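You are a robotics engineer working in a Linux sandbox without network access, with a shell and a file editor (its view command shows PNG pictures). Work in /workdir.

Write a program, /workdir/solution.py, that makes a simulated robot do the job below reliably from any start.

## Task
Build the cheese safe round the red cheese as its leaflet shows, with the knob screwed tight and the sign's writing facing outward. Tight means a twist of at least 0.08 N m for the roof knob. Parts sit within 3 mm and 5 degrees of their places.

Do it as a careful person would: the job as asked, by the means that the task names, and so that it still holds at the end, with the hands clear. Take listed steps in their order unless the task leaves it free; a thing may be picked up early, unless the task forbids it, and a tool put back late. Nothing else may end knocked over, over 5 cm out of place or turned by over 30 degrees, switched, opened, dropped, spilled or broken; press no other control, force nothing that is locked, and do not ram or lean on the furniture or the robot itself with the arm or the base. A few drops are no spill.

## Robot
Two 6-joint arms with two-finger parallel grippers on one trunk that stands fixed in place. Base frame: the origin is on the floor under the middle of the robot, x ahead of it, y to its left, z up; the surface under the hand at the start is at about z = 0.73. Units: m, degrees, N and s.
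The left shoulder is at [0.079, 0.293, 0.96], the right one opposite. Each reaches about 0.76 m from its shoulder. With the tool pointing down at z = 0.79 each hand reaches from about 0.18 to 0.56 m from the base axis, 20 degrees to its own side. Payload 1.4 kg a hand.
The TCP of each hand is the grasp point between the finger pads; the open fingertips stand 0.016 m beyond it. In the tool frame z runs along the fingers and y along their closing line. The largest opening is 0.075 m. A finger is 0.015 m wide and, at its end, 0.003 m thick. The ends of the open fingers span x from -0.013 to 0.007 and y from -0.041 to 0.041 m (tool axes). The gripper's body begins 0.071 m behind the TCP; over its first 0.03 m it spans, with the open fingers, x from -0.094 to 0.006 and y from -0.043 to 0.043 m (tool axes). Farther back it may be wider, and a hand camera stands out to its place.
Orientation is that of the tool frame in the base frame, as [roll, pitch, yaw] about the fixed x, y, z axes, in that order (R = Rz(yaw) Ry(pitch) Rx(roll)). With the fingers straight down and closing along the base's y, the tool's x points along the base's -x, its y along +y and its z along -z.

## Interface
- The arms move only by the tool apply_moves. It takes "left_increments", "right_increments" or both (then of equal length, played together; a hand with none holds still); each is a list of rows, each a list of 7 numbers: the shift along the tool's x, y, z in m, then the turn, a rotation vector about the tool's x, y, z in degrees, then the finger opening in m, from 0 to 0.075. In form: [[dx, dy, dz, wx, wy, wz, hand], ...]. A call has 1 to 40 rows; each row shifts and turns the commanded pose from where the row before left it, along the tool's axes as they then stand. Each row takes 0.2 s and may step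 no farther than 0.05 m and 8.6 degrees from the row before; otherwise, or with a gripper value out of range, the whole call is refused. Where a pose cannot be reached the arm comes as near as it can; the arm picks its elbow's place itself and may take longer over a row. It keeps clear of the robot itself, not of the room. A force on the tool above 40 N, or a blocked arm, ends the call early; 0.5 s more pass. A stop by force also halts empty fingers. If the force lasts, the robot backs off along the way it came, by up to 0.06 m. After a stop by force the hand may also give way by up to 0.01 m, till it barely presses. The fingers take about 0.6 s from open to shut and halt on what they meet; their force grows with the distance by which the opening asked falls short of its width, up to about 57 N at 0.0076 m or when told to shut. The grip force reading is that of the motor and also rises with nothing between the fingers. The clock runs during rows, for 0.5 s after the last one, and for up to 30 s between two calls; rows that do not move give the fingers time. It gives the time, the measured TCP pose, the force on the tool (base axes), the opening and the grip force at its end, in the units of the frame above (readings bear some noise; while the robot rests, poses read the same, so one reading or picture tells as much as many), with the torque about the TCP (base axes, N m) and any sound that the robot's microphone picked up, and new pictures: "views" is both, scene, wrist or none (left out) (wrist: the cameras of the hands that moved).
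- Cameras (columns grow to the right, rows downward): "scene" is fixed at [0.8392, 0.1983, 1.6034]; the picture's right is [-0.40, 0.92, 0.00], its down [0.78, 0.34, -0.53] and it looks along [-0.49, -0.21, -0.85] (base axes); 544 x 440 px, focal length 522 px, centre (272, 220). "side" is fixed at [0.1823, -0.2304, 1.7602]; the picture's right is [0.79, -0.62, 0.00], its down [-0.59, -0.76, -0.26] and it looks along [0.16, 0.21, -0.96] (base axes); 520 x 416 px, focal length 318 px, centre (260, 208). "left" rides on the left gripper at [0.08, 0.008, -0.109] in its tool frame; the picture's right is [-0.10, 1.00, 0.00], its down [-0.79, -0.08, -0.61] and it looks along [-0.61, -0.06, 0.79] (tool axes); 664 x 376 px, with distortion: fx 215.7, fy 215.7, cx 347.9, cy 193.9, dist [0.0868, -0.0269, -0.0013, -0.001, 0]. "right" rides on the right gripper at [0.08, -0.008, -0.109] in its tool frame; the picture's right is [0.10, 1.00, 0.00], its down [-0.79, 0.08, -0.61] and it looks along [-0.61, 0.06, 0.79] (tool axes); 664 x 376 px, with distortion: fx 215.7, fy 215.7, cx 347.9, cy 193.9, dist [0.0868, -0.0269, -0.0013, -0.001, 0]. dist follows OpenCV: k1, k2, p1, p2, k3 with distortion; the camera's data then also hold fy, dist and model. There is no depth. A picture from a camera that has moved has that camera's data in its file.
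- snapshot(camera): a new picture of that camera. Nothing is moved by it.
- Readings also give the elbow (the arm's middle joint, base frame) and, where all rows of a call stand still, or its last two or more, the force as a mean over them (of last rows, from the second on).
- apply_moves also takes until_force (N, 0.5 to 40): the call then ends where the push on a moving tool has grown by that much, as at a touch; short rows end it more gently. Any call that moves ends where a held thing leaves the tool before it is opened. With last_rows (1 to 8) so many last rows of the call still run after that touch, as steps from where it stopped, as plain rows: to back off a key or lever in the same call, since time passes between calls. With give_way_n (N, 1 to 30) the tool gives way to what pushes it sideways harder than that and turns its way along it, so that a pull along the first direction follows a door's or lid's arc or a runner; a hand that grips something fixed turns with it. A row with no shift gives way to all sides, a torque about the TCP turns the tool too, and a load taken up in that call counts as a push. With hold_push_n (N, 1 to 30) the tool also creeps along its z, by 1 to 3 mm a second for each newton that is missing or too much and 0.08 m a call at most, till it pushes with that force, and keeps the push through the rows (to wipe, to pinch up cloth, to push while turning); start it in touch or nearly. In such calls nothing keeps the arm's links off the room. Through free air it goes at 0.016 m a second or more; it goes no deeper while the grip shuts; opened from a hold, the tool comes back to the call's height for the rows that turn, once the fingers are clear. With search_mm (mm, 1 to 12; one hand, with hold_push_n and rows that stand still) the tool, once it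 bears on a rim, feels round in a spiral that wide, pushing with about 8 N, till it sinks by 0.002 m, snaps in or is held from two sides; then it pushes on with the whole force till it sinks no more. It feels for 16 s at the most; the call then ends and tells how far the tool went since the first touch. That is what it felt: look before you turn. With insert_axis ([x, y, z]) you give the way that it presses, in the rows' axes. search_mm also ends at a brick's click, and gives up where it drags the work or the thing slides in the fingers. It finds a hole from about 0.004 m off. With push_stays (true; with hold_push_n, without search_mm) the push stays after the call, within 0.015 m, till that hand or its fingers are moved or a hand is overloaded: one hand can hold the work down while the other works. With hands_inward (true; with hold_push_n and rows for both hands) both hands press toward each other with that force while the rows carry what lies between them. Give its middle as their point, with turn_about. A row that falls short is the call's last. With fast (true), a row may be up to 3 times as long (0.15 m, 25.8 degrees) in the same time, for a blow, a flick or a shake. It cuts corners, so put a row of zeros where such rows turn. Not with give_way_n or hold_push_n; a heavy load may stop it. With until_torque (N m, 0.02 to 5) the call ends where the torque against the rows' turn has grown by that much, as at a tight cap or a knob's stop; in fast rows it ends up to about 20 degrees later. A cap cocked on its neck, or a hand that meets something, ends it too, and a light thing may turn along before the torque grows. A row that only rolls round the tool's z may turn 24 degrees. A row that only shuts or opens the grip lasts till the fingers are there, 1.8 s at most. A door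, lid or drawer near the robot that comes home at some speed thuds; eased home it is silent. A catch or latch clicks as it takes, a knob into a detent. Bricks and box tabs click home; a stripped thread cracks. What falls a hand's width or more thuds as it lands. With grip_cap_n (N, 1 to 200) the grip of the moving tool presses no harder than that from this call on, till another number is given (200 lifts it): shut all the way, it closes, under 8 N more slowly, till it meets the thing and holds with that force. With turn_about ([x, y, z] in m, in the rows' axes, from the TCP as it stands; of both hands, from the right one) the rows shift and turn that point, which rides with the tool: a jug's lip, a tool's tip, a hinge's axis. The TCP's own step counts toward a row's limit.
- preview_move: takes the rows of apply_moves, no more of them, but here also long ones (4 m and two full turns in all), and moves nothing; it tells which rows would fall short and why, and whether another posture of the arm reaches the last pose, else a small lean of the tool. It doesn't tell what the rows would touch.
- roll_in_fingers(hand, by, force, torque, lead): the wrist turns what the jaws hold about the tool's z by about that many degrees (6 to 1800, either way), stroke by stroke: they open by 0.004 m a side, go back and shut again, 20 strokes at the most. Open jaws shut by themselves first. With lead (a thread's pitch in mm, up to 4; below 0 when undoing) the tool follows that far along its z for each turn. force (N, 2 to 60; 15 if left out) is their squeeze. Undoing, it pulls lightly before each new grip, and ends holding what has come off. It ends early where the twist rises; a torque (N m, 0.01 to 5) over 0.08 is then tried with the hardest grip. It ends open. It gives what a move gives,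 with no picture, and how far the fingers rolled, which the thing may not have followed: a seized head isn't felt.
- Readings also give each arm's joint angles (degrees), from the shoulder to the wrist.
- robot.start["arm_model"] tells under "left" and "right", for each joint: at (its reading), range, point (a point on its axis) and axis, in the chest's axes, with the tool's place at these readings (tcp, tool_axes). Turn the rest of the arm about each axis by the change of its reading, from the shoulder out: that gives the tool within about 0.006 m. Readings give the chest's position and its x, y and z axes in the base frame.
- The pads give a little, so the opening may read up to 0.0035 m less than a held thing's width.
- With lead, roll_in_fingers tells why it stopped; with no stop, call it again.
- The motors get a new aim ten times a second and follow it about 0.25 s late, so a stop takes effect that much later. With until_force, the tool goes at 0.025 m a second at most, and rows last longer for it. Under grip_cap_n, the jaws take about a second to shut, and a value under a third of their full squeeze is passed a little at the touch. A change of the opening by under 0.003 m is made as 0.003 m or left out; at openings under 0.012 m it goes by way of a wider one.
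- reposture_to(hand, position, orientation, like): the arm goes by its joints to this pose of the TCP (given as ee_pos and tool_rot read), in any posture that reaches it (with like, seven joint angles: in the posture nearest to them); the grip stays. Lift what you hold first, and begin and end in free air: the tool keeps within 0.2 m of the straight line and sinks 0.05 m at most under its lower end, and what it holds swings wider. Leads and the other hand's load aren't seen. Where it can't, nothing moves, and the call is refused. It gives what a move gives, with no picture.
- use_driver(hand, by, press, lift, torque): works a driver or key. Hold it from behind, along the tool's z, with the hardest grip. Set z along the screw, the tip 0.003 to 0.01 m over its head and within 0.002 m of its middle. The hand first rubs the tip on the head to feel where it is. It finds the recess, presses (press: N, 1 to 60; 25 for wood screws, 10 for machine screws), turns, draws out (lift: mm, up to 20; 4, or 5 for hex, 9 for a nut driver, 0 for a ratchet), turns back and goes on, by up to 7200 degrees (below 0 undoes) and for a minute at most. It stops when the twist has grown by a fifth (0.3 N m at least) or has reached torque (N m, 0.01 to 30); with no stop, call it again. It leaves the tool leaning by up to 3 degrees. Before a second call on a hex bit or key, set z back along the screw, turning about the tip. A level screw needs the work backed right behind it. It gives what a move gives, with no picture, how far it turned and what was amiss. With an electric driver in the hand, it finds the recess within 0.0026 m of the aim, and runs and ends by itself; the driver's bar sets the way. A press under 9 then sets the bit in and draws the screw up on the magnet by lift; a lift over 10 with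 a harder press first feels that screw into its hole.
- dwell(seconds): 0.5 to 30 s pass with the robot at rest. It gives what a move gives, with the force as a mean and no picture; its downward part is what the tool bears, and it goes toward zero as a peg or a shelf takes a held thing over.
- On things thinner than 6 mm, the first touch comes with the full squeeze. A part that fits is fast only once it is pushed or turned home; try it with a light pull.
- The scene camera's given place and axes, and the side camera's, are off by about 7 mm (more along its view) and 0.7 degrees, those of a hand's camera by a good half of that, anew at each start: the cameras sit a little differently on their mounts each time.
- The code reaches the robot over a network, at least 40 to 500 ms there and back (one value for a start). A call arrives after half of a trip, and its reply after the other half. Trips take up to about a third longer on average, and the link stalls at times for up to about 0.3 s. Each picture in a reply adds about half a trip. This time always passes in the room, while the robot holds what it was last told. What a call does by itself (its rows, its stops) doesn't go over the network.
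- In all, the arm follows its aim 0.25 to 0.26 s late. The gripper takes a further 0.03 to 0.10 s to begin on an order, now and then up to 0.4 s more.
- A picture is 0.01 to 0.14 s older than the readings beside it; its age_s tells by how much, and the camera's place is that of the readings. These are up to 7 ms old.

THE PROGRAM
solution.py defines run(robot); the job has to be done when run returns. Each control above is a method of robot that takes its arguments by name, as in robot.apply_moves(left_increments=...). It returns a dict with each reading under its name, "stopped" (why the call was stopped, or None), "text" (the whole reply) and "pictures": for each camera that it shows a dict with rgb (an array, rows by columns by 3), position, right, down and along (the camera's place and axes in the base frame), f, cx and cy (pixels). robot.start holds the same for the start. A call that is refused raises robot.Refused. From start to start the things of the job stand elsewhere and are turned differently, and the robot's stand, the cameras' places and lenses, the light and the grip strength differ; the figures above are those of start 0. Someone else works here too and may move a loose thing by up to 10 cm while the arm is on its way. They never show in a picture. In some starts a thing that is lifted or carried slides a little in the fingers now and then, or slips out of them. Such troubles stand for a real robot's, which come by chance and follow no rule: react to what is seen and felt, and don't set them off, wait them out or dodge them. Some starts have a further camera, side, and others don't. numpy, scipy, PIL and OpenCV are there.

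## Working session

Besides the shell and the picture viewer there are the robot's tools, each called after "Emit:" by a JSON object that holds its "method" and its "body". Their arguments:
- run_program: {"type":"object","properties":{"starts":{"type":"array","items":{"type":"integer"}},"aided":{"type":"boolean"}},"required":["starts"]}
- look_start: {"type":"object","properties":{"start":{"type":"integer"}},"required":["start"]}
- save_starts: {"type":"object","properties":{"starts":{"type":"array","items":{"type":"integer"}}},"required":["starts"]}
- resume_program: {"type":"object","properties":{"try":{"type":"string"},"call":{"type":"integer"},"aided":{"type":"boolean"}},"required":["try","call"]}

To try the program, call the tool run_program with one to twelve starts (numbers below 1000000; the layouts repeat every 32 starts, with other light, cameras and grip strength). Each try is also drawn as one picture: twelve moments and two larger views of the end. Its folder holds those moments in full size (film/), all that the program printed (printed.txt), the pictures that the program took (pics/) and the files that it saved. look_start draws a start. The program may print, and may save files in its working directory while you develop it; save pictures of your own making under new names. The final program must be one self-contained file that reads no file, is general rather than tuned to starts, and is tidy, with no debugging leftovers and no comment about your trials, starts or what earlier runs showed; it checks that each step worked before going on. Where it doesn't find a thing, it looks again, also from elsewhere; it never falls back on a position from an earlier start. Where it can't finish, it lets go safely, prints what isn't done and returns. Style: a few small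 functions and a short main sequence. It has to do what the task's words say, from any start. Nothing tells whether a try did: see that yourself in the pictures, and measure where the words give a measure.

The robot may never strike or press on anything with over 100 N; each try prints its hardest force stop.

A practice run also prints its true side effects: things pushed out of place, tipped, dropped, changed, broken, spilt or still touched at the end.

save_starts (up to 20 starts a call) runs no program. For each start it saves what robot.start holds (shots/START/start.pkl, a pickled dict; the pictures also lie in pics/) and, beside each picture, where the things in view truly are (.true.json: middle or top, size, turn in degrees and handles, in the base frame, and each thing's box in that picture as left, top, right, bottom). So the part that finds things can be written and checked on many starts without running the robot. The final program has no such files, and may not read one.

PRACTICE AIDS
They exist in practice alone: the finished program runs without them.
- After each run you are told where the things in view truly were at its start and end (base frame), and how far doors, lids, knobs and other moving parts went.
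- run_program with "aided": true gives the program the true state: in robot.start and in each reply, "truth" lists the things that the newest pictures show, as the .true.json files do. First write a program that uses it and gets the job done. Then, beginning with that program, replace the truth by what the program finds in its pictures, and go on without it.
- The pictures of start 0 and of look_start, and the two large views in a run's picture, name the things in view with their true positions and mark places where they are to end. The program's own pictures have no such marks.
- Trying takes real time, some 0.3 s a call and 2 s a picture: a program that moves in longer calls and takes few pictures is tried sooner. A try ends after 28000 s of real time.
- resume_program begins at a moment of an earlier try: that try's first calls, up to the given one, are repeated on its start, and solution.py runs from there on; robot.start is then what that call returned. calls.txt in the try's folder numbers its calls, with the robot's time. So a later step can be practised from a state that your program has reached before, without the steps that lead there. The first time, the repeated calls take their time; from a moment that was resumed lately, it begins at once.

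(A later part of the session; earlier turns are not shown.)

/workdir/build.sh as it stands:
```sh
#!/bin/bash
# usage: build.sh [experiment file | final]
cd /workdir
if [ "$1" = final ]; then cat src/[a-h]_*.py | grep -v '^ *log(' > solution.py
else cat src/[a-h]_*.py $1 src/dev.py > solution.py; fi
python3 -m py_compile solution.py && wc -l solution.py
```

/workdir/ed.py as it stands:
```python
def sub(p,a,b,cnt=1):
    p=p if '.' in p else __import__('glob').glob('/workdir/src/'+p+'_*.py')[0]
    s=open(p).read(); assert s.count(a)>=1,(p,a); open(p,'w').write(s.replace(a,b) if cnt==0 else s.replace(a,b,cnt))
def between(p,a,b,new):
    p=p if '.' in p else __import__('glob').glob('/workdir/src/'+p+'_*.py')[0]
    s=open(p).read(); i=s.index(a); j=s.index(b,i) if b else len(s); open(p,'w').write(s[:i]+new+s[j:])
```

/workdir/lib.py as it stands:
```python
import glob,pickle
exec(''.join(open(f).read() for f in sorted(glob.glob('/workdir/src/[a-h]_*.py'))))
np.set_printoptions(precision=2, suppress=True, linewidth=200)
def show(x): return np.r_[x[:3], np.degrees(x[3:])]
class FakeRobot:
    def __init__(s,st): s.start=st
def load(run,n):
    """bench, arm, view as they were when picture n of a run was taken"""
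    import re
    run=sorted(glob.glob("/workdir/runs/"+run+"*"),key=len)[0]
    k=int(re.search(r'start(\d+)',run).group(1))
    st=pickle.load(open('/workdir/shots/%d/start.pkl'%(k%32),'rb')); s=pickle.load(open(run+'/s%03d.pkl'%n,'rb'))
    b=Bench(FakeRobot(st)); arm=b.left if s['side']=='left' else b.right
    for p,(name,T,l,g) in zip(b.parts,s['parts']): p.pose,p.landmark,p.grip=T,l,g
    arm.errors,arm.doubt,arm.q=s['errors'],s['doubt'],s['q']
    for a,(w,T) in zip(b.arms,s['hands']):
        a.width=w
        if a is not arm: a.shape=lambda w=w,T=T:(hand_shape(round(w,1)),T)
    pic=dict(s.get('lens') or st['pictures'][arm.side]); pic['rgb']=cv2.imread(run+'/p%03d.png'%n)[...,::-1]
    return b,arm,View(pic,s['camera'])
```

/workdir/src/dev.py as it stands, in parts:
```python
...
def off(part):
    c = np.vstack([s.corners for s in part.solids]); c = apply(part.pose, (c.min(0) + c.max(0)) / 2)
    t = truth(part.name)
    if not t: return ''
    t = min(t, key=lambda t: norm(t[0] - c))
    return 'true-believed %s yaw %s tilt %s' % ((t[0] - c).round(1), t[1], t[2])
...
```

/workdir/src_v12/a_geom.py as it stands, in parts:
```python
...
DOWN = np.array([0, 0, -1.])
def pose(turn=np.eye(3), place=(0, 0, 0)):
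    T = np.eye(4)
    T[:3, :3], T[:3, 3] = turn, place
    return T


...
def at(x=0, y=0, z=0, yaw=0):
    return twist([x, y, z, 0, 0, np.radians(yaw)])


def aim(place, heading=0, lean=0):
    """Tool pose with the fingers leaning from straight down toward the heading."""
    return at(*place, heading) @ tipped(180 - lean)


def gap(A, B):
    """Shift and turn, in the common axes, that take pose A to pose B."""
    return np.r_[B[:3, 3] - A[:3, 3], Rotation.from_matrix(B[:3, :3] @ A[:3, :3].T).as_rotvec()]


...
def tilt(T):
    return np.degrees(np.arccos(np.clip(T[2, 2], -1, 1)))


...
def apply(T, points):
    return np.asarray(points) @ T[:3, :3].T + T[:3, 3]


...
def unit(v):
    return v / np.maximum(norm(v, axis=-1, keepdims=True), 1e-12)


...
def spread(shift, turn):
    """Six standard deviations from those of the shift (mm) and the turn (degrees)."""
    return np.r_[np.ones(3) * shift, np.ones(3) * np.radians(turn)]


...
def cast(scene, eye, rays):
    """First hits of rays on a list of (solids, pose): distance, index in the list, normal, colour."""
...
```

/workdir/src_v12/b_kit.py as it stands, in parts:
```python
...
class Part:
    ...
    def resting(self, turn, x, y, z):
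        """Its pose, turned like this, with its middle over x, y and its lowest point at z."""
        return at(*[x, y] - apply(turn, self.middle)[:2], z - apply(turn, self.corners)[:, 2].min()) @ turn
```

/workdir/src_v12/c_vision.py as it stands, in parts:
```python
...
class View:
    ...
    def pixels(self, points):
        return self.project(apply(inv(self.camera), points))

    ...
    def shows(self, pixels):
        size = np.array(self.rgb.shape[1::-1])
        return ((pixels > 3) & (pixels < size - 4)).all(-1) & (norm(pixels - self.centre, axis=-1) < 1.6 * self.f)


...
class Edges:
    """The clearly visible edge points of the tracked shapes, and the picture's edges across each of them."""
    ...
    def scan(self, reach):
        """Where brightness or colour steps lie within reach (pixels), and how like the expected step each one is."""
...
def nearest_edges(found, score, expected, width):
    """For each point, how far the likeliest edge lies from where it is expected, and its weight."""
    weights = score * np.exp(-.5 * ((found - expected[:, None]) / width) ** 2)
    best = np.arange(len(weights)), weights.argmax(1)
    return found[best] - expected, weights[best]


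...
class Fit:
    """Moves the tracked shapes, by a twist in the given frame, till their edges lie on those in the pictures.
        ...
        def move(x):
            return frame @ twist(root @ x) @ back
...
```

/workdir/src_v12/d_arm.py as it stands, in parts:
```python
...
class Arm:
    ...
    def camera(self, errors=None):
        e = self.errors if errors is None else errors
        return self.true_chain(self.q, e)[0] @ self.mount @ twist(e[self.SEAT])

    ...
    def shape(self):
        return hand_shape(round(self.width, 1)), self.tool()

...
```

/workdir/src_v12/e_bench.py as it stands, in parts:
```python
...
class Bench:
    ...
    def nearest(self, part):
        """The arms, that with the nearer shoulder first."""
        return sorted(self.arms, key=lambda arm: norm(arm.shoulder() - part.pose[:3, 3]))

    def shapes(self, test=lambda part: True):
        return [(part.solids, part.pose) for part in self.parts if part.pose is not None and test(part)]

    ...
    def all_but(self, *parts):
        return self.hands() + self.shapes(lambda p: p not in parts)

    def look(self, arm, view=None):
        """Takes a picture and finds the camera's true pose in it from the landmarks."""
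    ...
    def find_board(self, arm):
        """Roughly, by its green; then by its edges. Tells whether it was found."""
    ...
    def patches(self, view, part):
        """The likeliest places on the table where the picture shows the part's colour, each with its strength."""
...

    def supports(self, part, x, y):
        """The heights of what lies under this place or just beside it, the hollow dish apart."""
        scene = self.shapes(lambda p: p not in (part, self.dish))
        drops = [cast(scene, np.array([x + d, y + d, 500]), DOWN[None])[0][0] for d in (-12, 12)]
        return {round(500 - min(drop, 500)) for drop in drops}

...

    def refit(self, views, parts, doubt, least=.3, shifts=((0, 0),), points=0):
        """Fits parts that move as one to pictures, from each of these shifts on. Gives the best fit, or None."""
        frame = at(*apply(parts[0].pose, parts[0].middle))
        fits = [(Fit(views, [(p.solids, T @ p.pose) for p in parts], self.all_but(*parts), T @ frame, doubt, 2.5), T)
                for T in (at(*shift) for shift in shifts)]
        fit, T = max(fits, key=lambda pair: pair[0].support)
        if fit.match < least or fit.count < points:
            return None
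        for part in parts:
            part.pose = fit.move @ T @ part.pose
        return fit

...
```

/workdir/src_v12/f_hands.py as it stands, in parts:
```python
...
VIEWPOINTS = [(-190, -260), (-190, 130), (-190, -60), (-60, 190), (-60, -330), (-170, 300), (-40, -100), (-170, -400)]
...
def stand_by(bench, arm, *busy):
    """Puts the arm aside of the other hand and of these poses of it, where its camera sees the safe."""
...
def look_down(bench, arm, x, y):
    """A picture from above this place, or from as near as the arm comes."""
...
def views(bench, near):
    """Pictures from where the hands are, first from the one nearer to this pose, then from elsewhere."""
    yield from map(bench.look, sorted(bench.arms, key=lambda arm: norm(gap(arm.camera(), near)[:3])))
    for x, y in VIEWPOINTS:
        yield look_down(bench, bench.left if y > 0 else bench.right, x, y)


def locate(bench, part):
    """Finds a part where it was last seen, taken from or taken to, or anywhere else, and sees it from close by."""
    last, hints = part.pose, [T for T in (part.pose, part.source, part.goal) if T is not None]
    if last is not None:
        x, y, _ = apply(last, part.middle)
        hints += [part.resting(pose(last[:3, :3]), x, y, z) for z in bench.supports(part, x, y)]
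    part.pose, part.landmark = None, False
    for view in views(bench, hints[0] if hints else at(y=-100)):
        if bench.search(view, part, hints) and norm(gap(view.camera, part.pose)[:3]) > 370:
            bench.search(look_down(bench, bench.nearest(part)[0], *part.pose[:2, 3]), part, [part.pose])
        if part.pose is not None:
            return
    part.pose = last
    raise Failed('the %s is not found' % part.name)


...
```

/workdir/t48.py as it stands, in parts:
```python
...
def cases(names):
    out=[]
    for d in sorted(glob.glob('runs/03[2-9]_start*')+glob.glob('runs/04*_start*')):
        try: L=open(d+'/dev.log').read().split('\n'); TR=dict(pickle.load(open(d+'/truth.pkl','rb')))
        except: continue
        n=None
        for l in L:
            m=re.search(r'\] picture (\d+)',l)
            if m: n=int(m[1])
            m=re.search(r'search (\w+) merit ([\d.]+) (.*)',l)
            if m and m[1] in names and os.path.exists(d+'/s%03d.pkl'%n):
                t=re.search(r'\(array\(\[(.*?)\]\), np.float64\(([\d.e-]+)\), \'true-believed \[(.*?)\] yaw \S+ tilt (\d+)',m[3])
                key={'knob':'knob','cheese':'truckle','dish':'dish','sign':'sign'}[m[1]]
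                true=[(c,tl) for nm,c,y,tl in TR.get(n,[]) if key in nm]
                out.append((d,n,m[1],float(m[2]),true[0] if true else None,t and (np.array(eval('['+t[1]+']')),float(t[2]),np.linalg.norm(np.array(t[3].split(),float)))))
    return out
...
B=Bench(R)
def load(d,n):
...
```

```bash
cd /workdir && cat > t50.py <<'E'
from t48 import *
D=pickle.load(open('knobs.pkl','rb')); part=B.knob
def under(T,reach):
    x,y,_=apply(T,part.middle); scene=B.shapes(lambda p:p not in (part,B.dish))
    return {round(500-min(cast(scene,np.array([x+d,y+d,500]),DOWN[None])[0][0],500)) for d in (-reach,reach)}
for tip,pen,reach in ((.04,0,3),(.12,0,3),(.12,.05,3),(.12,.1,3),(.12,.1,2),(.12,.1,4),(.12,.2,3)):
    res={'ok':0,'none':0,'phantom':[],'class':[],'height':[]}
    for c,cam,out,parts in D:
        for p,(nm,T) in zip(B.parts,parts): p.pose=T
        best,most=None,.8
        for m,b,T in out:
            if m+b<.8: continue
            low=apply(T,part.corners)[:,2].min()
            merit=m+b-tip*(tilt(T)>30)-pen*(min(abs(low-z) for z in under(T,reach))>5)
            if merit>most: best,most=T,merit
        if best is None: res['none']+=1; continue
        e=c[4][0]-apply(best,part.middle); key=(c[0][5:],c[1],round(most,2))
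        if norm(e)>60: res['phantom'].append(key)
        elif abs(tilt(best)-c[4][1])>25: res['class'].append(key)
        elif abs(e[2])>5: res['height'].append(key)
        else: res['ok']+=1
    print(tip,pen,reach,{k:(v if isinstance(v,int) or len(v)<6 else len(v)) for k,v in res.items()})
for c,cam,out,parts in D:
    if c[4][1]>25 or c[0].endswith('045_start1018'):
        print(c[0],c[1],c[4][1],'up %.2f'%max([m+b for m,b,T in out if tilt(T)<30],default=0),'tipped %.2f'%max([m+b for m,b,T in out if tilt(T)>30],default=0))
d=[max([m+b for m,b,T in out if tilt(T)<30],default=0)-max([m+b for m,b,T in out if tilt(T)>30],default=0) for c,cam,out,parts in D if c[4][1]<25 and c[5] is not None]
print(np.sort(d)[:20])
E
python3 t50.py
```

```text
0.04 0 3 {'ok': 205, 'none': 163, 'phantom': [('041_start173', 7, np.float64(0.8))], 'class': [('045_start1018', 7, np.float64(0.98)), ('045_start1018', 9, np.float64(1.03))], 'height': 17}
0.12 0 3 {'ok': 204, 'none': 164, 'phantom': [], 'class': [('037_start159', 8, np.float64(0.91)), ('037_start159', 18, np.float64(1.01)), ('045_start1018', 7, np.float64(0.9))], 'height': 17}
0.12 0.05 3 {'ok': 218, 'none': 164, 'phantom': [], 'class': [('037_start159', 8, np.float64(0.91)), ('037_start159', 18, np.float64(1.01)), ('045_start1018', 7, np.float64(0.9))], 'height': [('032_start86', 116, np.float64(1.22)), ('041_start176', 108, np.float64(1.09)), ('041_start184', 120, np.float64(1.29))]}
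0.12 0.1 3 {'ok': 219, 'none': 164, 'phantom': [], 'class': [('037_start159', 8, np.float64(0.91)), ('037_start159', 18, np.float64(1.01)), ('045_start1018', 7, np.float64(0.9))], 'height': [('032_start86', 116, np.float64(1.22)), ('041_start184', 120, np.float64(1.29))]}
0.12 0.1 2 {'ok': 220, 'none': 164, 'phantom': [], 'class': [('037_start159', 8, np.float64(0.91)), ('037_start159', 18, np.float64(1.01)), ('045_start1018', 7, np.float64(0.9))], 'height': [('032_start86', 116, np.float64(1.22))]}
0.12 0.1 4 {'ok': 217, 'none': 164, 'phantom': [], 'class': [('037_start159', 8, np.float64(0.91)), ('037_start159', 18, np.float64(1.01)), ('045_start1018', 7, np.float64(0.9))], 'height': [('032_start71', 5, np.float64(1.12)), ('032_start86', 116, np.float64(1.22)), ('037_start135', 5, np.float64(1.05)), ('041_start184', 120, np.float64(1.29))]}
0.12 0.2 3 {'ok': 219, 'none': 164, 'phantom': [], 'class': [('037_start159', 8, np.float64(0.91)), ('037_start159', 18, np.float64(1.01)), ('045_start1018', 7, np.float64(0.9))], 'height': [('032_start86', 116, np.float64(1.22)), ('041_start184', 120, np.float64(1.29))]}
runs/037_start159 7 69 up 0.96 tipped 1.17
runs/037_start159 8 69 up 0.91 tipped 0.96
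runs/037_start159 18 68 up 1.01 tipped 1.07
runs/045_start1018 6 0 up 0.58 tipped 0.74
runs/045_start1018 7 0 up 0.83 tipped 1.02
runs/045_start1018 8 0 up 1.19 tipped 0.95
runs/045_start1018 9 0 up 0.99 tipped 1.07
[-0.23 -0.22 -0.19 -0.18 -0.15 -0.14 -0.14 -0.14 -0.13 -0.13 -0.09 -0.08 -0.08 -0.08 -0.08 -0.08 -0.08 -0.06 -0.06 -0.04]
```

```bash
cd /workdir && cat > t51.py <<'E'
from t48 import *
D=pickle.load(open('knobs.pkl','rb')); part=B.knob
ims=[]
sel=[x for x in D if x[0][4][1]>25 or x[0][0].endswith('045_start1018')]
def diff(out): return max([m+b for m,b,T in out if tilt(T)<30],default=0)-max([m+b for m,b,T in out if tilt(T)>30],default=0)
sel+=sorted([x for x in D if x[0][4][1]<25 and x[0][5] is not None],key=lambda x:diff(x[2]))[:9]
for c,cam,out,parts in sel:
    v=load(c[0],c[1]); v.camera=cam
    u=v.pixels(c[4][0][None].astype(float))[0].round().astype(int); r=26
    im=cv2.copyMakeBorder(v.rgb[...,::-1].astype(np.uint8),60,60,60,60,0)[u[1]+60-r:u[1]+60+r,u[0]+60-r:u[0]+60+r]
    if im.shape[:2]!=(2*r,2*r): continue
    im=cv2.resize(im,None,fx=4,fy=4,interpolation=cv2.INTER_CUBIC); pair=[]
    for test in (lambda T:tilt(T)<30,lambda T:tilt(T)>30):
        o=[x for x in out if test(x[2])]; k=im.copy()
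        if o:
            m,b,T=max(o,key=lambda x:x[0]+x[1]); B.knob.pose=None
            E=Edges(v,[(part.solids,T)],B.all_but(part),2); w=nearest_edges(*E.scan(4),np.zeros(len(E.points)),1)[1]
            for p,ww in zip(E.pixels,w): cv2.circle(k,tuple(((p-u+r+.5)*4).astype(int)),1,(0,255,0) if ww>.15 else (255,0,255),-1)
            cv2.putText(k,'%.2f+%.2f n%d'%(m,b,len(w)),(2,200),0,.5,(0,255,255),1)
        pair.append(k)
    w=c[4][0]-cam[:3,3]
    cv2.putText(pair[0],'%s %d el%.0f'%(c[0][14:],c[1],np.degrees(np.arcsin(-w[2]/norm(w)))),(2,14),0,.5,(0,255,255),1); ims+=pair
while len(ims)%8: ims.append(0*ims[0])
cv2.imwrite('v/a.png',np.vstack([np.hstack(ims[k:k+8]) for k in range(0,len(ims),8)]))
E
python3 t51.py
```

```text
(no output)
```

View /workdir/v/a.png

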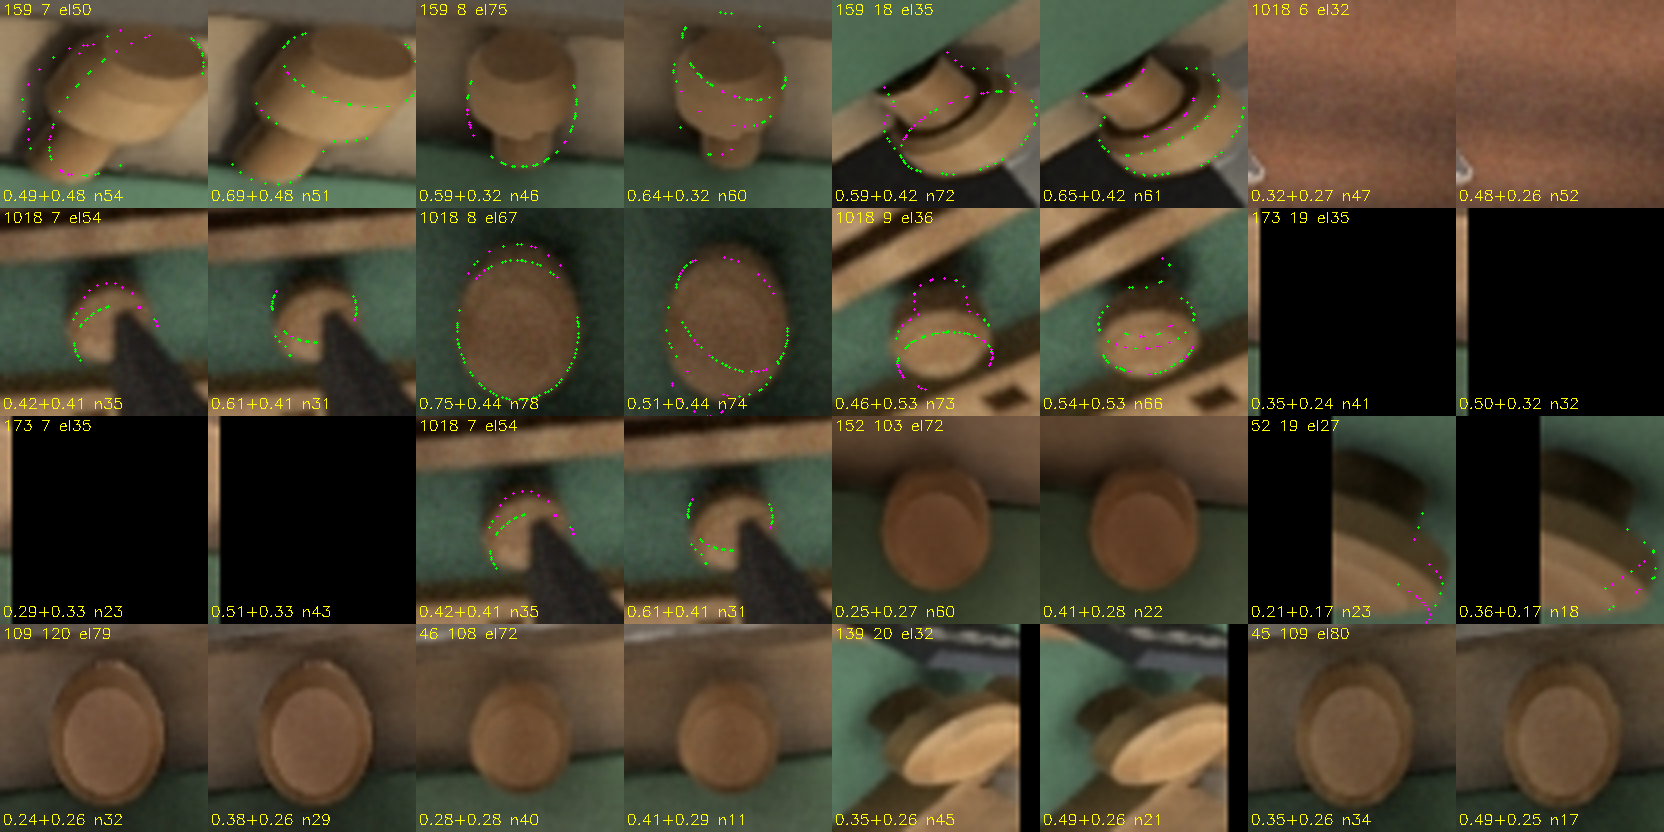

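```bash
cd /workdir && python3 - <<'E'
from ed import *
between('e','    def supports(self, part, x, y):','    def refit(self','''    def supports(self, part, x, y, reach=12):
        """The heights of what lies under this place or just beside it, the hollow dish apart."""
        scene = self.shapes(lambda p: p not in (part, self.dish))
        drops = [cast(scene, np.array([x + d, y + d, 500]), DOWN[None])[0][0] for d in (-reach, reach)]
        return {round(500 - min(drop, 500)) for drop in drops}

    def borne(self, part, T):
        """Tells whether the part, at this pose, would stand on something and neither float nor cut into it."""
        foot = apply(T, part.corners)[:, 2].min() + part.sunk
        return any(abs(foot - z) < 7 for z in self.supports(part, *apply(T, part.middle)[:2], 2))

    def guesses(self, part, x, y):
        """The poses in which the part may lie at this place."""
        turns = [at(yaw=yaw) @ rest for rest in part.rests for yaw in range(0, 360 if tilt(rest) else 1, 30)]
        return [part.resting(turn, x, y, z) for z in self.supports(part, x, y) for turn in turns]

    def search(self, view, part, hints):
        """Searches the picture for a part, at these poses and wherever its colour shows. Tells whether it was found."""
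        found, others = [], self.all_but(part)
        doubt = spread([7, 7, .4 * part.wobble], [part.wobble, part.wobble, 12])
        guesses = [(T, strength) for spot, strength in self.patches(view, part) for T in self.guesses(part, *spot[:2])]
        hinted = [(T, max([.3] + [bonus + .03 for guess, bonus in guesses if norm(gap(guess, T)[:2]) < 30]))
                  for T in hints]
        for guess, bonus in hinted + guesses:
            fit = Fit([view], [(part.solids, guess)], others, at(*apply(guess, part.middle)), doubt, 2)
            merit = fit.support / (fit.count + 12) + bonus - .07 * (tilt(guess) > 30)
            if merit > .8:
                found.append((merit + .1 * self.borne(part, fit.move @ guess), fit.move @ guess))
        part.pose = max(found, key=lambda pair: pair[0])[1] if found else None
        log('search', part.name, 'merit %.2f' % max([.8] + [m for m, _ in found]), part.pose is not None and (part.pose[:3, 3], tilt(part.pose), off(part)))
        return bool(found)

''')
sub('f','''def locate(bench, part):''','''def well_seen(view, part):
    """Tells whether the view is close, and steep enough to show which way up a part lies that can tip over."""
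    way = gap(view.camera, part.pose)[:3]
    return norm(way) < 370 and (len(part.rests) == 1 or unit(way) @ DOWN > .88)


def locate(bench, part):''')
sub('f','''        if bench.search(view, part, hints) and norm(gap(view.camera, part.pose)[:3]) > 370:
            bench.search(look_down(bench, bench.nearest(part)[0], *part.pose[:2, 3]), part, [part.pose])
''','''        if bench.search(view, part, hints) and not well_seen(view, part):
            x, y, _ = apply(part.pose, part.middle)
            bench.search(look_down(bench, bench.nearest(part)[0], x, y), part, [part.pose, *bench.guesses(part, x, y)])
''')
E
cat ed.py; sed -n '/def supports/,/def refit/p' src/e_bench.py | head -50
cat > t52.py <<'E'
from t48 import *
import multiprocessing as mp
def log(*a): pass
import t48
t48.log=log; t48.off=lambda p:''
name=sys.argv[1]
C=[c for c in cases([name]) if c[4] is not None and c[5] is not None]
def work(c):
    d,n,name,merit,true,was=c
    v=load(d,n); part=getattr(B,name); part.landmark=False
    w=true[0]-v.camera[:3,3]
    if norm(w)>370 or (name=='knob' and -w[2]/norm(w)<.88): return None
    res=[]
    rng=np.random.default_rng(n); x,y=true[0][:2]+rng.normal(0,4,2)
    part.pose=None
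    for hints in ([],B.guesses(part,x,y)):
        part.pose=None
        if B.search(v,part,hints): res.append((true[0]-apply(part.pose,part.middle),tilt(part.pose)))
        else: res.append(None)
    return c,res
if __name__=='__main__':
    with mp.Pool(2) as p: D=[r for r in p.map(work,C,4) if r]
    print(len(D))
    for k in (0,1):
        print('none',sum(r[k] is None for c,r in D))
        for c,r in D:
            if r[k] and (norm(r[k][0])>5 or abs(r[k][1]-c[4][1])>15): print(k,c[0],c[1],r[k],c[4][1],'was %.1f'%c[5][2])
E
export OMP_NUM_THREADS=1; time python3 t52.py knob
```

```text
def sub(p,a,b,cnt=1):
    p=p if '.' in p else __import__('glob').glob('/workdir/src/'+p+'_*.py')[0]
    s=open(p).read(); assert s.count(a)>=1,(p,a); open(p,'w').write(s.replace(a,b) if cnt==0 else s.replace(a,b,cnt))
def between(p,a,b,new):
    p=p if '.' in p else __import__('glob').glob('/workdir/src/'+p+'_*.py')[0]
    s=open(p).read(); i=s.index(a); j=s.index(b,i) if b else len(s); open(p,'w').write(s[:i]+new+s[j:])
    def supports(self, part, x, y, reach=12):
        """The heights of what lies under this place or just beside it, the hollow dish apart."""
        scene = self.shapes(lambda p: p not in (part, self.dish))
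        drops = [cast(scene, np.array([x + d, y + d, 500]), DOWN[None])[0][0] for d in (-reach, reach)]
        return {round(500 - min(drop, 500)) for drop in drops}

    def borne(self, part, T):
        """Tells whether the part, at this pose, would stand on something and neither float nor cut into it."""
        foot = apply(T, part.corners)[:, 2].min() + part.sunk
        return any(abs(foot - z) < 7 for z in self.supports(part, *apply(T, part.middle)[:2], 2))

    def guesses(self, part, x, y):
        """The poses in which the part may lie at this place."""
        turns = [at(yaw=yaw) @ rest for rest in part.rests for yaw in range(0, 360 if tilt(rest) else 1, 30)]
        return [part.resting(turn, x, y, z) for z in self.supports(part, x, y) for turn in turns]

    def search(self, view, part, hints):
        """Searches the picture for a part, at these poses and wherever its colour shows. Tells whether it was found."""
        found, others = [], self.all_but(part)
        doubt = spread([7, 7, .4 * part.wobble], [part.wobble, part.wobble, 12])
        guesses = [(T, strength) for spot, strength in self.patches(view, part) for T in self.guesses(part, *spot[:2])]
        hinted = [(T, max([.3] + [bonus + .03 for guess, bonus in guesses if norm(gap(guess, T)[:2]) < 30]))
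                  for T in hints]
        for guess, bonus in hinted + guesses:
            fit = Fit([view], [(part.solids, guess)], others, at(*apply(guess, part.middle)), doubt, 2)
            merit = fit.support / (fit.count + 12) + bonus - .07 * (tilt(guess) > 30)
            if merit > .8:
                found.append((merit + .1 * self.borne(part, fit.move @ guess), fit.move @ guess))
        part.pose = max(found, key=lambda pair: pair[0])[1] if found else None
        log('search', part.name, 'merit %.2f' % max([.8] + [m for m, _ in found]), part.pose is not None and (part.pose[:3, 3], tilt(part.pose), off(part)))
        return bool(found)

    def refit(self, views, parts, doubt, least=.3, shifts=((0, 0),), points=0):
121
none 15
0 runs/037_start159 8 (array([ 2.45,  0.56, -1.05]), np.float64(0.30527163988575257)) 69 was 0.5
none 1
1 runs/037_start159 8 (array([ 2.45,  0.56, -1.05]), np.float64(0.30527163988575257)) 69 was 0.5
real	2m4.936s
user	4m4.399s
sys	0m1.005s
```

```bash
cd /workdir && cat > x4.py <<'E'

OPT = dict()
def gather(bench):
    for arm in bench.arms:
        for x, y, z in ((-140, 170, 230), (-170, 120, 280), (-90, 200, 260), (-180, 220, 200)):
            arm.move(aim((x, 30 + y * arm.sign, z), -15 * arm.sign, 15))
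            if bench.find_board(arm): break
    for part in (bench.cheese, bench.dish): locate(bench, part)
    def note(v): log('search knob merit 0.80 False')
    for arm in bench.arms: note(bench.look(arm))
    x, y, _ = np.array(TRUTH['roof knob']['centre']) * 1000 - TRUTH['o']
    for arm in bench.arms[::-1]:
        note(look_down(bench, arm, x, y))
        note(look_down(bench, arm, x + 8, y - 6))
    for arm in bench.arms:
        stand_by(bench, arm); note(bench.look(arm))
    for x, y in VIEWPOINTS[:3]: note(look_down(bench, bench.left if y > 0 else bench.right, x, y))
OPT['steps'] = [('gather', gather)]
OPT['last'] = 'x'
E
./build.sh x4.py
```

```text
1636 solution.py
```

Emit:
{"method": "run_program", "body": {"starts": [31,63,95,127,191,1023], "aided": true}}

```text
start 31: the program ran to its end; ended at 54 s after 33 calls; force stops 0; side effects: none; picture: runs/046_start31/film.png
truly, at the start (base frame, m): corner post middle [0.605, 0.235, 0.802], turned -90.0 degrees; corner post middle [0.605, 0.177, 0.802], turned 0.0 degrees; corner post middle [0.605, 0.119, 0.802], turned -90.0 degrees; corner post middle [0.605, 0.061, 0.802], turned -180.0 degrees; fly screen middle [0.365, 0.18, 0.79], turned -90.0 degrees; fly screen middle [0.411, 0.18, 0.79], turned -90.0 degrees; fly screen middle [0.457, 0.18, 0.79], turned -90.0 degrees; fly screen middle [0.503, 0.18, 0.79], turned -90.0 degrees; cheese dish middle [0.392, -0.235, 0.75], turned -102.0 degrees; waxed cheese truckle middle [0.361, -0.346, 0.761], turned 154.0 degrees; cheese safe roof middle [0.565, -0.29, 0.763], turned -90.0 degrees; slate sign middle [0.36, 0.045, 0.765], turned -90.0 degrees; roof knob middle [0.312, -0.131, 0.744], turned -75.0 degrees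; cheese safe base middle [0.525, -0.072, 0.754], turned -90.0 degrees; green work board middle [0.49, -0.06, 0.745], turned -90.0 degrees
truly, at the end (base frame, m): corner post middle [0.605, 0.235, 0.802], turned -90.0 degrees; corner post middle [0.605, 0.177, 0.802], turned 0.0 degrees; corner post middle [0.605, 0.119, 0.802], turned -90.0 degrees; corner post middle [0.605, 0.061, 0.802], turned -180.0 degrees; fly screen middle [0.365, 0.18, 0.79], turned -90.0 degrees; fly screen middle [0.411, 0.18, 0.79], turned -90.0 degrees; fly screen middle [0.457, 0.18, 0.79], turned -90.0 degrees; fly screen middle [0.503, 0.18, 0.79], turned -90.0 degrees; cheese dish middle [0.392, -0.235, 0.75], turned -102.0 degrees; waxed cheese truckle middle [0.361, -0.346, 0.761], turned 154.0 degrees; cheese safe roof middle [0.565, -0.29, 0.763], turned -90.0 degrees; slate sign middle [0.36, 0.045, 0.765], turned -90.0 degrees; roof knob middle [0.312, -0.131, 0.744], turned -75.0 degrees; green work board middle [0.49, -0.06, 0.745], turned -90.0 degrees; cheese safe base middle [0.525, -0.072, 0.754], turned -90.0 degrees; red napkin middle [0.715, 0.448, 0.747], its own corners [[0.694, 0.552, 0.731], [0.621, 0.436, 0.735], [0.706, 0.304, 0.756], [0.817, 0.504, 0.731]], 35% lying open

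start 63: the program ran to its end; ended at 72 s after 34 calls; force stops 0; side effects: none; picture: runs/046_start63/film.png
truly, at the start (base frame, m): corner post middle [0.605, 0.235, 0.802], turned -90.0 degrees; corner post middle [0.605, 0.177, 0.802], turned 0.0 degrees; corner post middle [0.605, 0.119, 0.802], turned -90.0 degrees; corner post middle [0.605, 0.061, 0.802], turned -180.0 degrees; fly screen middle [0.365, 0.18, 0.79], turned -90.0 degrees; fly screen middle [0.411, 0.18, 0.79], turned -90.0 degrees; fly screen middle [0.457, 0.18, 0.79], turned -90.0 degrees; fly screen middle [0.503, 0.18, 0.79], turned -90.0 degrees; cheese dish middle [0.392, -0.235, 0.75], turned -102.0 degrees; waxed cheese truckle middle [0.361, -0.346, 0.761], turned 154.0 degrees; cheese safe roof middle [0.565, -0.29, 0.763], turned -90.0 degrees; slate sign middle [0.36, 0.045, 0.765], turned -90.0 degrees; roof knob middle [0.312, -0.131, 0.744], turned -75.0 degrees; cheese safe base middle [0.524, -0.072, 0.754], turned -90.0 degrees; green work board middle [0.49, -0.06, 0.745], turned -90.0 degrees
truly, at the end (base frame, m): corner post middle [0.605, 0.235, 0.802], turned -90.0 degrees; corner post middle [0.605, 0.177, 0.802], turned 0.0 degrees; corner post middle [0.605, 0.119, 0.802], turned -90.0 degrees; corner post middle [0.605, 0.061, 0.802], turned -180.0 degrees; fly screen middle [0.365, 0.18, 0.79], turned -90.0 degrees; fly screen middle [0.411, 0.18, 0.79], turned -90.0 degrees; fly screen middle [0.457, 0.18, 0.79], turned -90.0 degrees; fly screen middle [0.503, 0.18, 0.79], turned -90.0 degrees; cheese dish middle [0.392, -0.235, 0.75], turned -102.0 degrees; waxed cheese truckle middle [0.361, -0.346, 0.761], turned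 154.0 degrees; cheese safe roof middle [0.565, -0.29, 0.763], turned -90.0 degrees; slate sign middle [0.36, 0.045, 0.765], turned -90.0 degrees; roof knob middle [0.312, -0.131, 0.744], turned -75.0 degrees; green work board middle [0.49, -0.06, 0.745], turned -90.0 degrees; cheese safe base middle [0.524, -0.072, 0.754], turned -90.0 degrees; red napkin middle [0.715, 0.448, 0.747], its own corners [[0.694, 0.552, 0.731], [0.622, 0.435, 0.735], [0.706, 0.304, 0.756], [0.817, 0.504, 0.731]], 35% lying open

start 95: the program ran to its end; ended at 69 s after 33 calls; force stops 0; side effects: none; picture: runs/046_start95/film.png
truly, at the start (base frame, m): corner post middle [0.605, 0.235, 0.802], turned -90.0 degrees; corner post middle [0.605, 0.177, 0.802], turned 0.0 degrees; corner post middle [0.605, 0.119, 0.802], turned -90.0 degrees; corner post middle [0.605, 0.061, 0.802], turned -180.0 degrees; fly screen middle [0.365, 0.18, 0.79], turned -90.0 degrees; fly screen middle [0.411, 0.18, 0.79], turned -90.0 degrees; fly screen middle [0.457, 0.18, 0.79], turned -90.0 degrees; fly screen middle [0.503, 0.18, 0.79], turned -90.0 degrees; cheese dish middle [0.392, -0.235, 0.75], turned -102.0 degrees; waxed cheese truckle middle [0.361, -0.346, 0.761], turned 154.0 degrees; cheese safe roof middle [0.565, -0.29, 0.763], turned -90.0 degrees; slate sign middle [0.36, 0.045, 0.765], turned -90.0 degrees; roof knob middle [0.312, -0.131, 0.744], turned -75.0 degrees; cheese safe base middle [0.525, -0.072, 0.754], turned -90.0 degrees; green work board middle [0.49, -0.06, 0.745], turned -90.0 degrees
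truly, at the end (base frame, m): corner post middle [0.605, 0.235, 0.802], turned -90.0 degrees; corner post middle [0.605, 0.177, 0.802], turned 0.0 degrees; corner post middle [0.605, 0.119, 0.802], turned -90.0 degrees; corner post middle [0.605, 0.061, 0.802], turned -180.0 degrees; fly screen middle [0.365, 0.18, 0.79], turned -90.0 degrees; fly screen middle [0.411, 0.18, 0.79], turned -90.0 degrees; fly screen middle [0.457, 0.18, 0.79], turned -90.0 degrees; fly screen middle [0.503, 0.18, 0.79], turned -90.0 degrees; cheese dish middle [0.392, -0.235, 0.75], turned -102.0 degrees; waxed cheese truckle middle [0.361, -0.346, 0.761], turned 154.0 degrees; cheese safe roof middle [0.565, -0.29, 0.763], turned -90.0 degrees; slate sign middle [0.36, 0.045, 0.765], turned -90.0 degrees; roof knob middle [0.312, -0.131, 0.744], turned -75.0 degrees; green work board middle [0.49, -0.06, 0.745], turned -90.0 degrees; cheese safe base middle [0.525, -0.072, 0.754], turned -90.0 degrees; red napkin middle [0.715, 0.448, 0.747], its own corners [[0.694, 0.552, 0.731], [0.621, 0.436, 0.735], [0.706, 0.304, 0.756], [0.817, 0.504, 0.731]], 35% lying open

start 127: the program ran to its end; ended at 71 s after 33 calls; force stops 0; side effects: none; picture: runs/046_start127/film.png
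truly, at the start (base frame, m): corner post middle [0.605, 0.235, 0.802], turned -90.0 degrees; corner post middle [0.605, 0.177, 0.802], turned 0.0 degrees; corner post middle [0.605, 0.119, 0.802], turned -90.0 degrees; corner post middle [0.605, 0.061, 0.802], turned -180.0 degrees; fly screen middle [0.365, 0.18, 0.79], turned -90.0 degrees; fly screen middle [0.411, 0.18, 0.79], turned -90.0 degrees; fly screen middle [0.457, 0.18, 0.79], turned -90.0 degrees; fly screen middle [0.503, 0.18, 0.79], turned -90.0 degrees; cheese dish middle [0.392, -0.235, 0.75], turned -102.0 degrees; waxed cheese truckle middle [0.361, -0.346, 0.761], turned 154.0 degrees; cheese safe roof middle [0.565, -0.29, 0.763], turned -90.0 degrees; slate sign middle [0.36, 0.045, 0.765], turned -90.0 degrees; roof knob middle [0.312, -0.131, 0.744], turned -75.0 degrees; cheese safe base middle [0.524, -0.072, 0.754], turned -90.0 degrees; green work board middle [0.49, -0.06, 0.745], turned -90.0 degrees
truly, at the end (base frame, m): corner post middle [0.605, 0.235, 0.802], turned -90.0 degrees; corner post middle [0.605, 0.177, 0.802], turned 0.0 degrees; corner post middle [0.605, 0.119, 0.802], turned -90.0 degrees; corner post middle [0.605, 0.061, 0.802], turned -180.0 degrees; fly screen middle [0.365, 0.18, 0.79], turned -90.0 degrees; fly screen middle [0.411, 0.18, 0.79], turned -90.0 degrees; fly screen middle [0.457, 0.18, 0.79], turned -90.0 degrees; fly screen middle [0.503, 0.18, 0.79], turned -90.0 degrees; cheese dish middle [0.392, -0.235, 0.75], turned -102.0 degrees; waxed cheese truckle middle [0.361, -0.346, 0.761], turned 154.0 degrees; cheese safe roof middle [0.565, -0.29, 0.763], turned -90.0 degrees; slate sign middle [0.36, 0.045, 0.765], turned -90.0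 degrees; roof knob middle [0.312, -0.131, 0.744], turned -75.0 degrees; green work board middle [0.49, -0.06, 0.745], turned -90.0 degrees; cheese safe base middle [0.524, -0.072, 0.754], turned -90.0 degrees; red napkin middle [0.715, 0.448, 0.747], its own corners [[0.694, 0.552, 0.731], [0.622, 0.435, 0.735], [0.706, 0.304, 0.756], [0.817, 0.504, 0.731]], 35% lying open

start 191: the program ran to its end; ended at 64 s after 33 calls; force stops 0; side effects: none; picture: runs/046_start191/film.png
truly, at the start (base frame, m): corner post middle [0.605, 0.235, 0.802], turned -90.0 degrees; corner post middle [0.605, 0.177, 0.802], turned 0.0 degrees; corner post middle [0.605, 0.119, 0.802], turned -90.0 degrees; corner post middle [0.605, 0.061, 0.802], turned -180.0 degrees; fly screen middle [0.365, 0.18, 0.79], turned -90.0 degrees; fly screen middle [0.411, 0.18, 0.79], turned -90.0 degrees; fly screen middle [0.457, 0.18, 0.79], turned -90.0 degrees; fly screen middle [0.503, 0.18, 0.79], turned -90.0 degrees; cheese dish middle [0.392, -0.235, 0.75], turned -102.0 degrees; waxed cheese truckle middle [0.361, -0.346, 0.761], turned 154.0 degrees; cheese safe roof middle [0.565, -0.29, 0.763], turned -90.0 degrees; slate sign middle [0.36, 0.045, 0.765], turned -90.0 degrees; roof knob middle [0.312, -0.131, 0.744], turned -75.0 degrees; cheese safe base middle [0.524, -0.072, 0.754], turned -90.0 degrees; green work board middle [0.49, -0.06, 0.745], turned -90.0 degrees
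truly, at the end (base frame, m): corner post middle [0.605, 0.235, 0.802], turned -90.0 degrees; corner post middle [0.605, 0.177, 0.802], turned 0.0 degrees; corner post middle [0.605, 0.119, 0.802], turned -90.0 degrees; corner post middle [0.605, 0.061, 0.802], turned -180.0 degrees; fly screen middle [0.365, 0.18, 0.79], turned -90.0 degrees; fly screen middle [0.411, 0.18, 0.79], turned -90.0 degrees; fly screen middle [0.457, 0.18, 0.79], turned -90.0 degrees; fly screen middle [0.503, 0.18, 0.79], turned -90.0 degrees; cheese dish middle [0.392, -0.235, 0.75], turned -102.0 degrees; waxed cheese truckle middle [0.361, -0.346, 0.761], turned 154.0 degrees; cheese safe roof middle [0.565, -0.29, 0.763], turned -90.0 degrees; slate sign middle [0.36, 0.045, 0.765], turned -90.0 degrees; roof knob middle [0.312, -0.131, 0.744], turned -75.0 degrees; green work board middle [0.49, -0.06, 0.745], turned -90.0 degrees; cheese safe base middle [0.524, -0.072, 0.754], turned -90.0 degrees; red napkin middle [0.715, 0.448, 0.747], its own corners [[0.694, 0.552, 0.731], [0.622, 0.435, 0.735], [0.706, 0.304, 0.756], [0.817, 0.504, 0.731]], 35% lying open

start 1023: the program ran to its end; ended at 62 s after 34 calls; force stops 0; side effects: none; picture: runs/046_start1023/film.png
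truly, at the start (base frame, m): corner post middle [0.605, 0.235, 0.802], turned -90.0 degrees; corner post middle [0.605, 0.177, 0.802], turned 0.0 degrees; corner post middle [0.605, 0.119, 0.802], turned -90.0 degrees; corner post middle [0.605, 0.061, 0.802], turned -180.0 degrees; fly screen middle [0.365, 0.18, 0.79], turned -90.0 degrees; fly screen middle [0.411, 0.18, 0.79], turned -90.0 degrees; fly screen middle [0.457, 0.18, 0.79], turned -90.0 degrees; fly screen middle [0.503, 0.18, 0.79], turned -90.0 degrees; cheese dish middle [0.392, -0.235, 0.75], turned -102.0 degrees; waxed cheese truckle middle [0.361, -0.346, 0.761], turned 154.0 degrees; cheese safe roof middle [0.565, -0.29, 0.763], turned -90.0 degrees; slate sign middle [0.36, 0.045, 0.765], turned -90.0 degrees; roof knob middle [0.312, -0.131, 0.744], turned -75.0 degrees; cheese safe base middle [0.524, -0.072, 0.754], turned -90.0 degrees; green work board middle [0.49, -0.06, 0.745], turned -90.0 degrees
truly, at the end (base frame, m): corner post middle [0.605, 0.235, 0.802], turned -90.0 degrees; corner post middle [0.605, 0.177, 0.802], turned 0.0 degrees; corner post middle [0.605, 0.119, 0.802], turned -90.0 degrees; corner post middle [0.605, 0.061, 0.802], turned -180.0 degrees; fly screen middle [0.365, 0.18, 0.79], turned -90.0 degrees; fly screen middle [0.411, 0.18, 0.79], turned -90.0 degrees; fly screen middle [0.457, 0.18, 0.79], turned -90.0 degrees; fly screen middle [0.503, 0.18, 0.79], turned -90.0 degrees; cheese dish middle [0.392, -0.235, 0.75], turned -102.0 degrees; waxed cheese truckle middle [0.361, -0.346, 0.761], turned 154.0 degrees; cheese safe roof middle [0.565, -0.29, 0.763], turned -90.0 degrees; slate sign middle [0.36, 0.045, 0.765], turned -90.0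 degrees; roof knob middle [0.312, -0.131, 0.744], turned -75.0 degrees; green work board middle [0.49, -0.06, 0.745], turned -90.0 degrees; cheese safe base middle [0.524, -0.072, 0.754], turned -90.0 degrees; red napkin middle [0.715, 0.448, 0.747], its own corners [[0.694, 0.552, 0.731], [0.622, 0.435, 0.735], [0.706, 0.304, 0.756], [0.817, 0.504, 0.731]], 35% lying open
```

```bash
cd /workdir && cat > t53.py <<'E'
from t48 import *
import multiprocessing as mp, t48, itertools
t48.log=lambda *a:0; t48.off=lambda p:''
C=[c for c in cases(['knob']) if c[4] is not None]
def steep(c):
    cam=pickle.load(open(c[0]+'/s%03d.pkl'%c[1],'rb'))['camera']; w=c[4][0]-cam[:3,3]
    return norm(w)<370 and -w[2]/norm(w)>.88
pairs=[]
for d,g in itertools.groupby(C,lambda c:c[0]):
    g=list(g)
    if '046' in d:
        st=[c for c in g if steep(c)]
        pairs+=[(a,b) for a in g[:2]+g[6:] for b in st[:1]+st[-2:-1] if a[1]!=b[1]]
    else: pairs+=[(a,b) for a,b in zip(g,g[1:]) if b[1]==a[1]+1 and a[5] is not None and steep(b)][:1+('045' in d)]
def cands(views,part,hints):
    others=B.all_but(part); doubt=spread([7, 7, .4 * part.wobble], [part.wobble, part.wobble, 12]); view=views[0]
    guesses = [(T, strength) for spot, strength in B.patches(view, part) for T in B.guesses(part, *spot[:2])]
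    hinted = [(T, max([.3] + [bonus + .03 for guess, bonus in guesses if norm(gap(guess, T)[:2]) < 30])) for T in hints]
    out=[]
    for guess,bonus in hinted+guesses:
        fit=Fit(views,[(part.solids,guess)],others,at(*apply(guess,part.middle)),doubt,2)
        out.append((fit.support/(fit.count+12),bonus,B.borne(part,fit.move@guess),fit.move@guess))
    return out
def work(p):
    a,b=p; part=B.knob
    va=load(a[0],a[1]); part.pose=None; part.landmark=False
    first=cands([va],part,[] if '046' in a[0] or '045' in a[0] else B.guesses(part,*a[4][0][:2])[::13])
    ok=[(m+bo-.07*(tilt(T)>30)+.1*br,T) for m,bo,br,T in first if m+bo-.07*(tilt(T)>30)>.8]
    if not ok: return a,b,first,None,None
    T=max(ok,key=lambda x:x[0])[1]
    vb=load(b[0],b[1]); part.pose=None; part.landmark=False
    hints=[T,*B.guesses(part,*apply(T,part.middle)[:2])]
    return a,b,first,cands([vb],part,hints),cands([vb,va],part,hints)
if __name__=='__main__':
    print(len(pairs),flush=True)
    with mp.Pool(2) as p: pickle.dump(p.map(work,pairs,2),open('pairs.pkl','wb'))
E
cat > t54.py <<'E'
from t48 import *
D=pickle.load(open('pairs.pkl','rb'))
def best(o,tipped): return max([m+b+.1*br for m,b,br,T in o if (tilt(T)>30)==tipped],default=0)
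for tipped in (True,False):
    rows=[]
    for a,b,f,s,j in D:
        if (a[4][1]>30)!=tipped or s is None: continue
        rows.append([best(o,tipped)-best(o,not tipped) for o in (f,s,j)]+[best(s,tipped),best(j,tipped)])
    R=np.array(rows); print('tipped' if tipped else 'upright',len(R))
    for k,n in enumerate(('first','steep','joint','merit steep','merit joint')): print('  ',n,np.sort(R[:,k])[:12],'median %.2f'%np.median(R[:,k]))
E
export OMP_NUM_THREADS=1; time python3 t53.py; python3 t54.py
```

```text
135
tipped 61
   first [-0.06 -0.06 -0.02 -0.02 -0.01 -0.01 -0.01 -0.01  0.03  0.03  0.04  0.04] median 0.15
   steep [-0.04  0.02  0.03  0.04  0.05  0.05  0.05  0.07  0.07  0.07  0.08  0.08] median 0.15
   joint [-0.02  0.05  0.08  0.08  0.13  0.13  0.13  0.14  0.14  0.14  0.14  0.14] median 0.21
   merit steep [0.91 0.92 0.92 0.93 0.93 0.93 0.93 0.94 0.94 0.95 0.97 0.97] median 1.10
   merit joint [0.99 1.03 1.03 1.03 1.04 1.04 1.05 1.05 1.06 1.06 1.06 1.07] median 1.16
upright 50
   first [-0.19  0.07  0.09  0.12  0.13  0.13  0.13  0.14  0.15  0.15  0.16  0.16] median 0.21
   steep [0.13 0.16 0.17 0.18 0.19 0.19 0.19 0.2  0.2  0.21 0.21 0.22] median 0.27
   joint [0.17 0.2  0.22 0.22 0.23 0.25 0.25 0.27 0.27 0.28 0.28 0.29] median 0.34
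   merit steep [1.03 1.03 1.04 1.04 1.06 1.08 1.09 1.09 1.1  1.12 1.13 1.13] median 1.19
   merit joint [1.04 1.14 1.15 1.16 1.16 1.17 1.18 1.18 1.18 1.19 1.2  1.21] median 1.25
real	3m19.873s
user	6m31.479s
sys	0m1.306s
```

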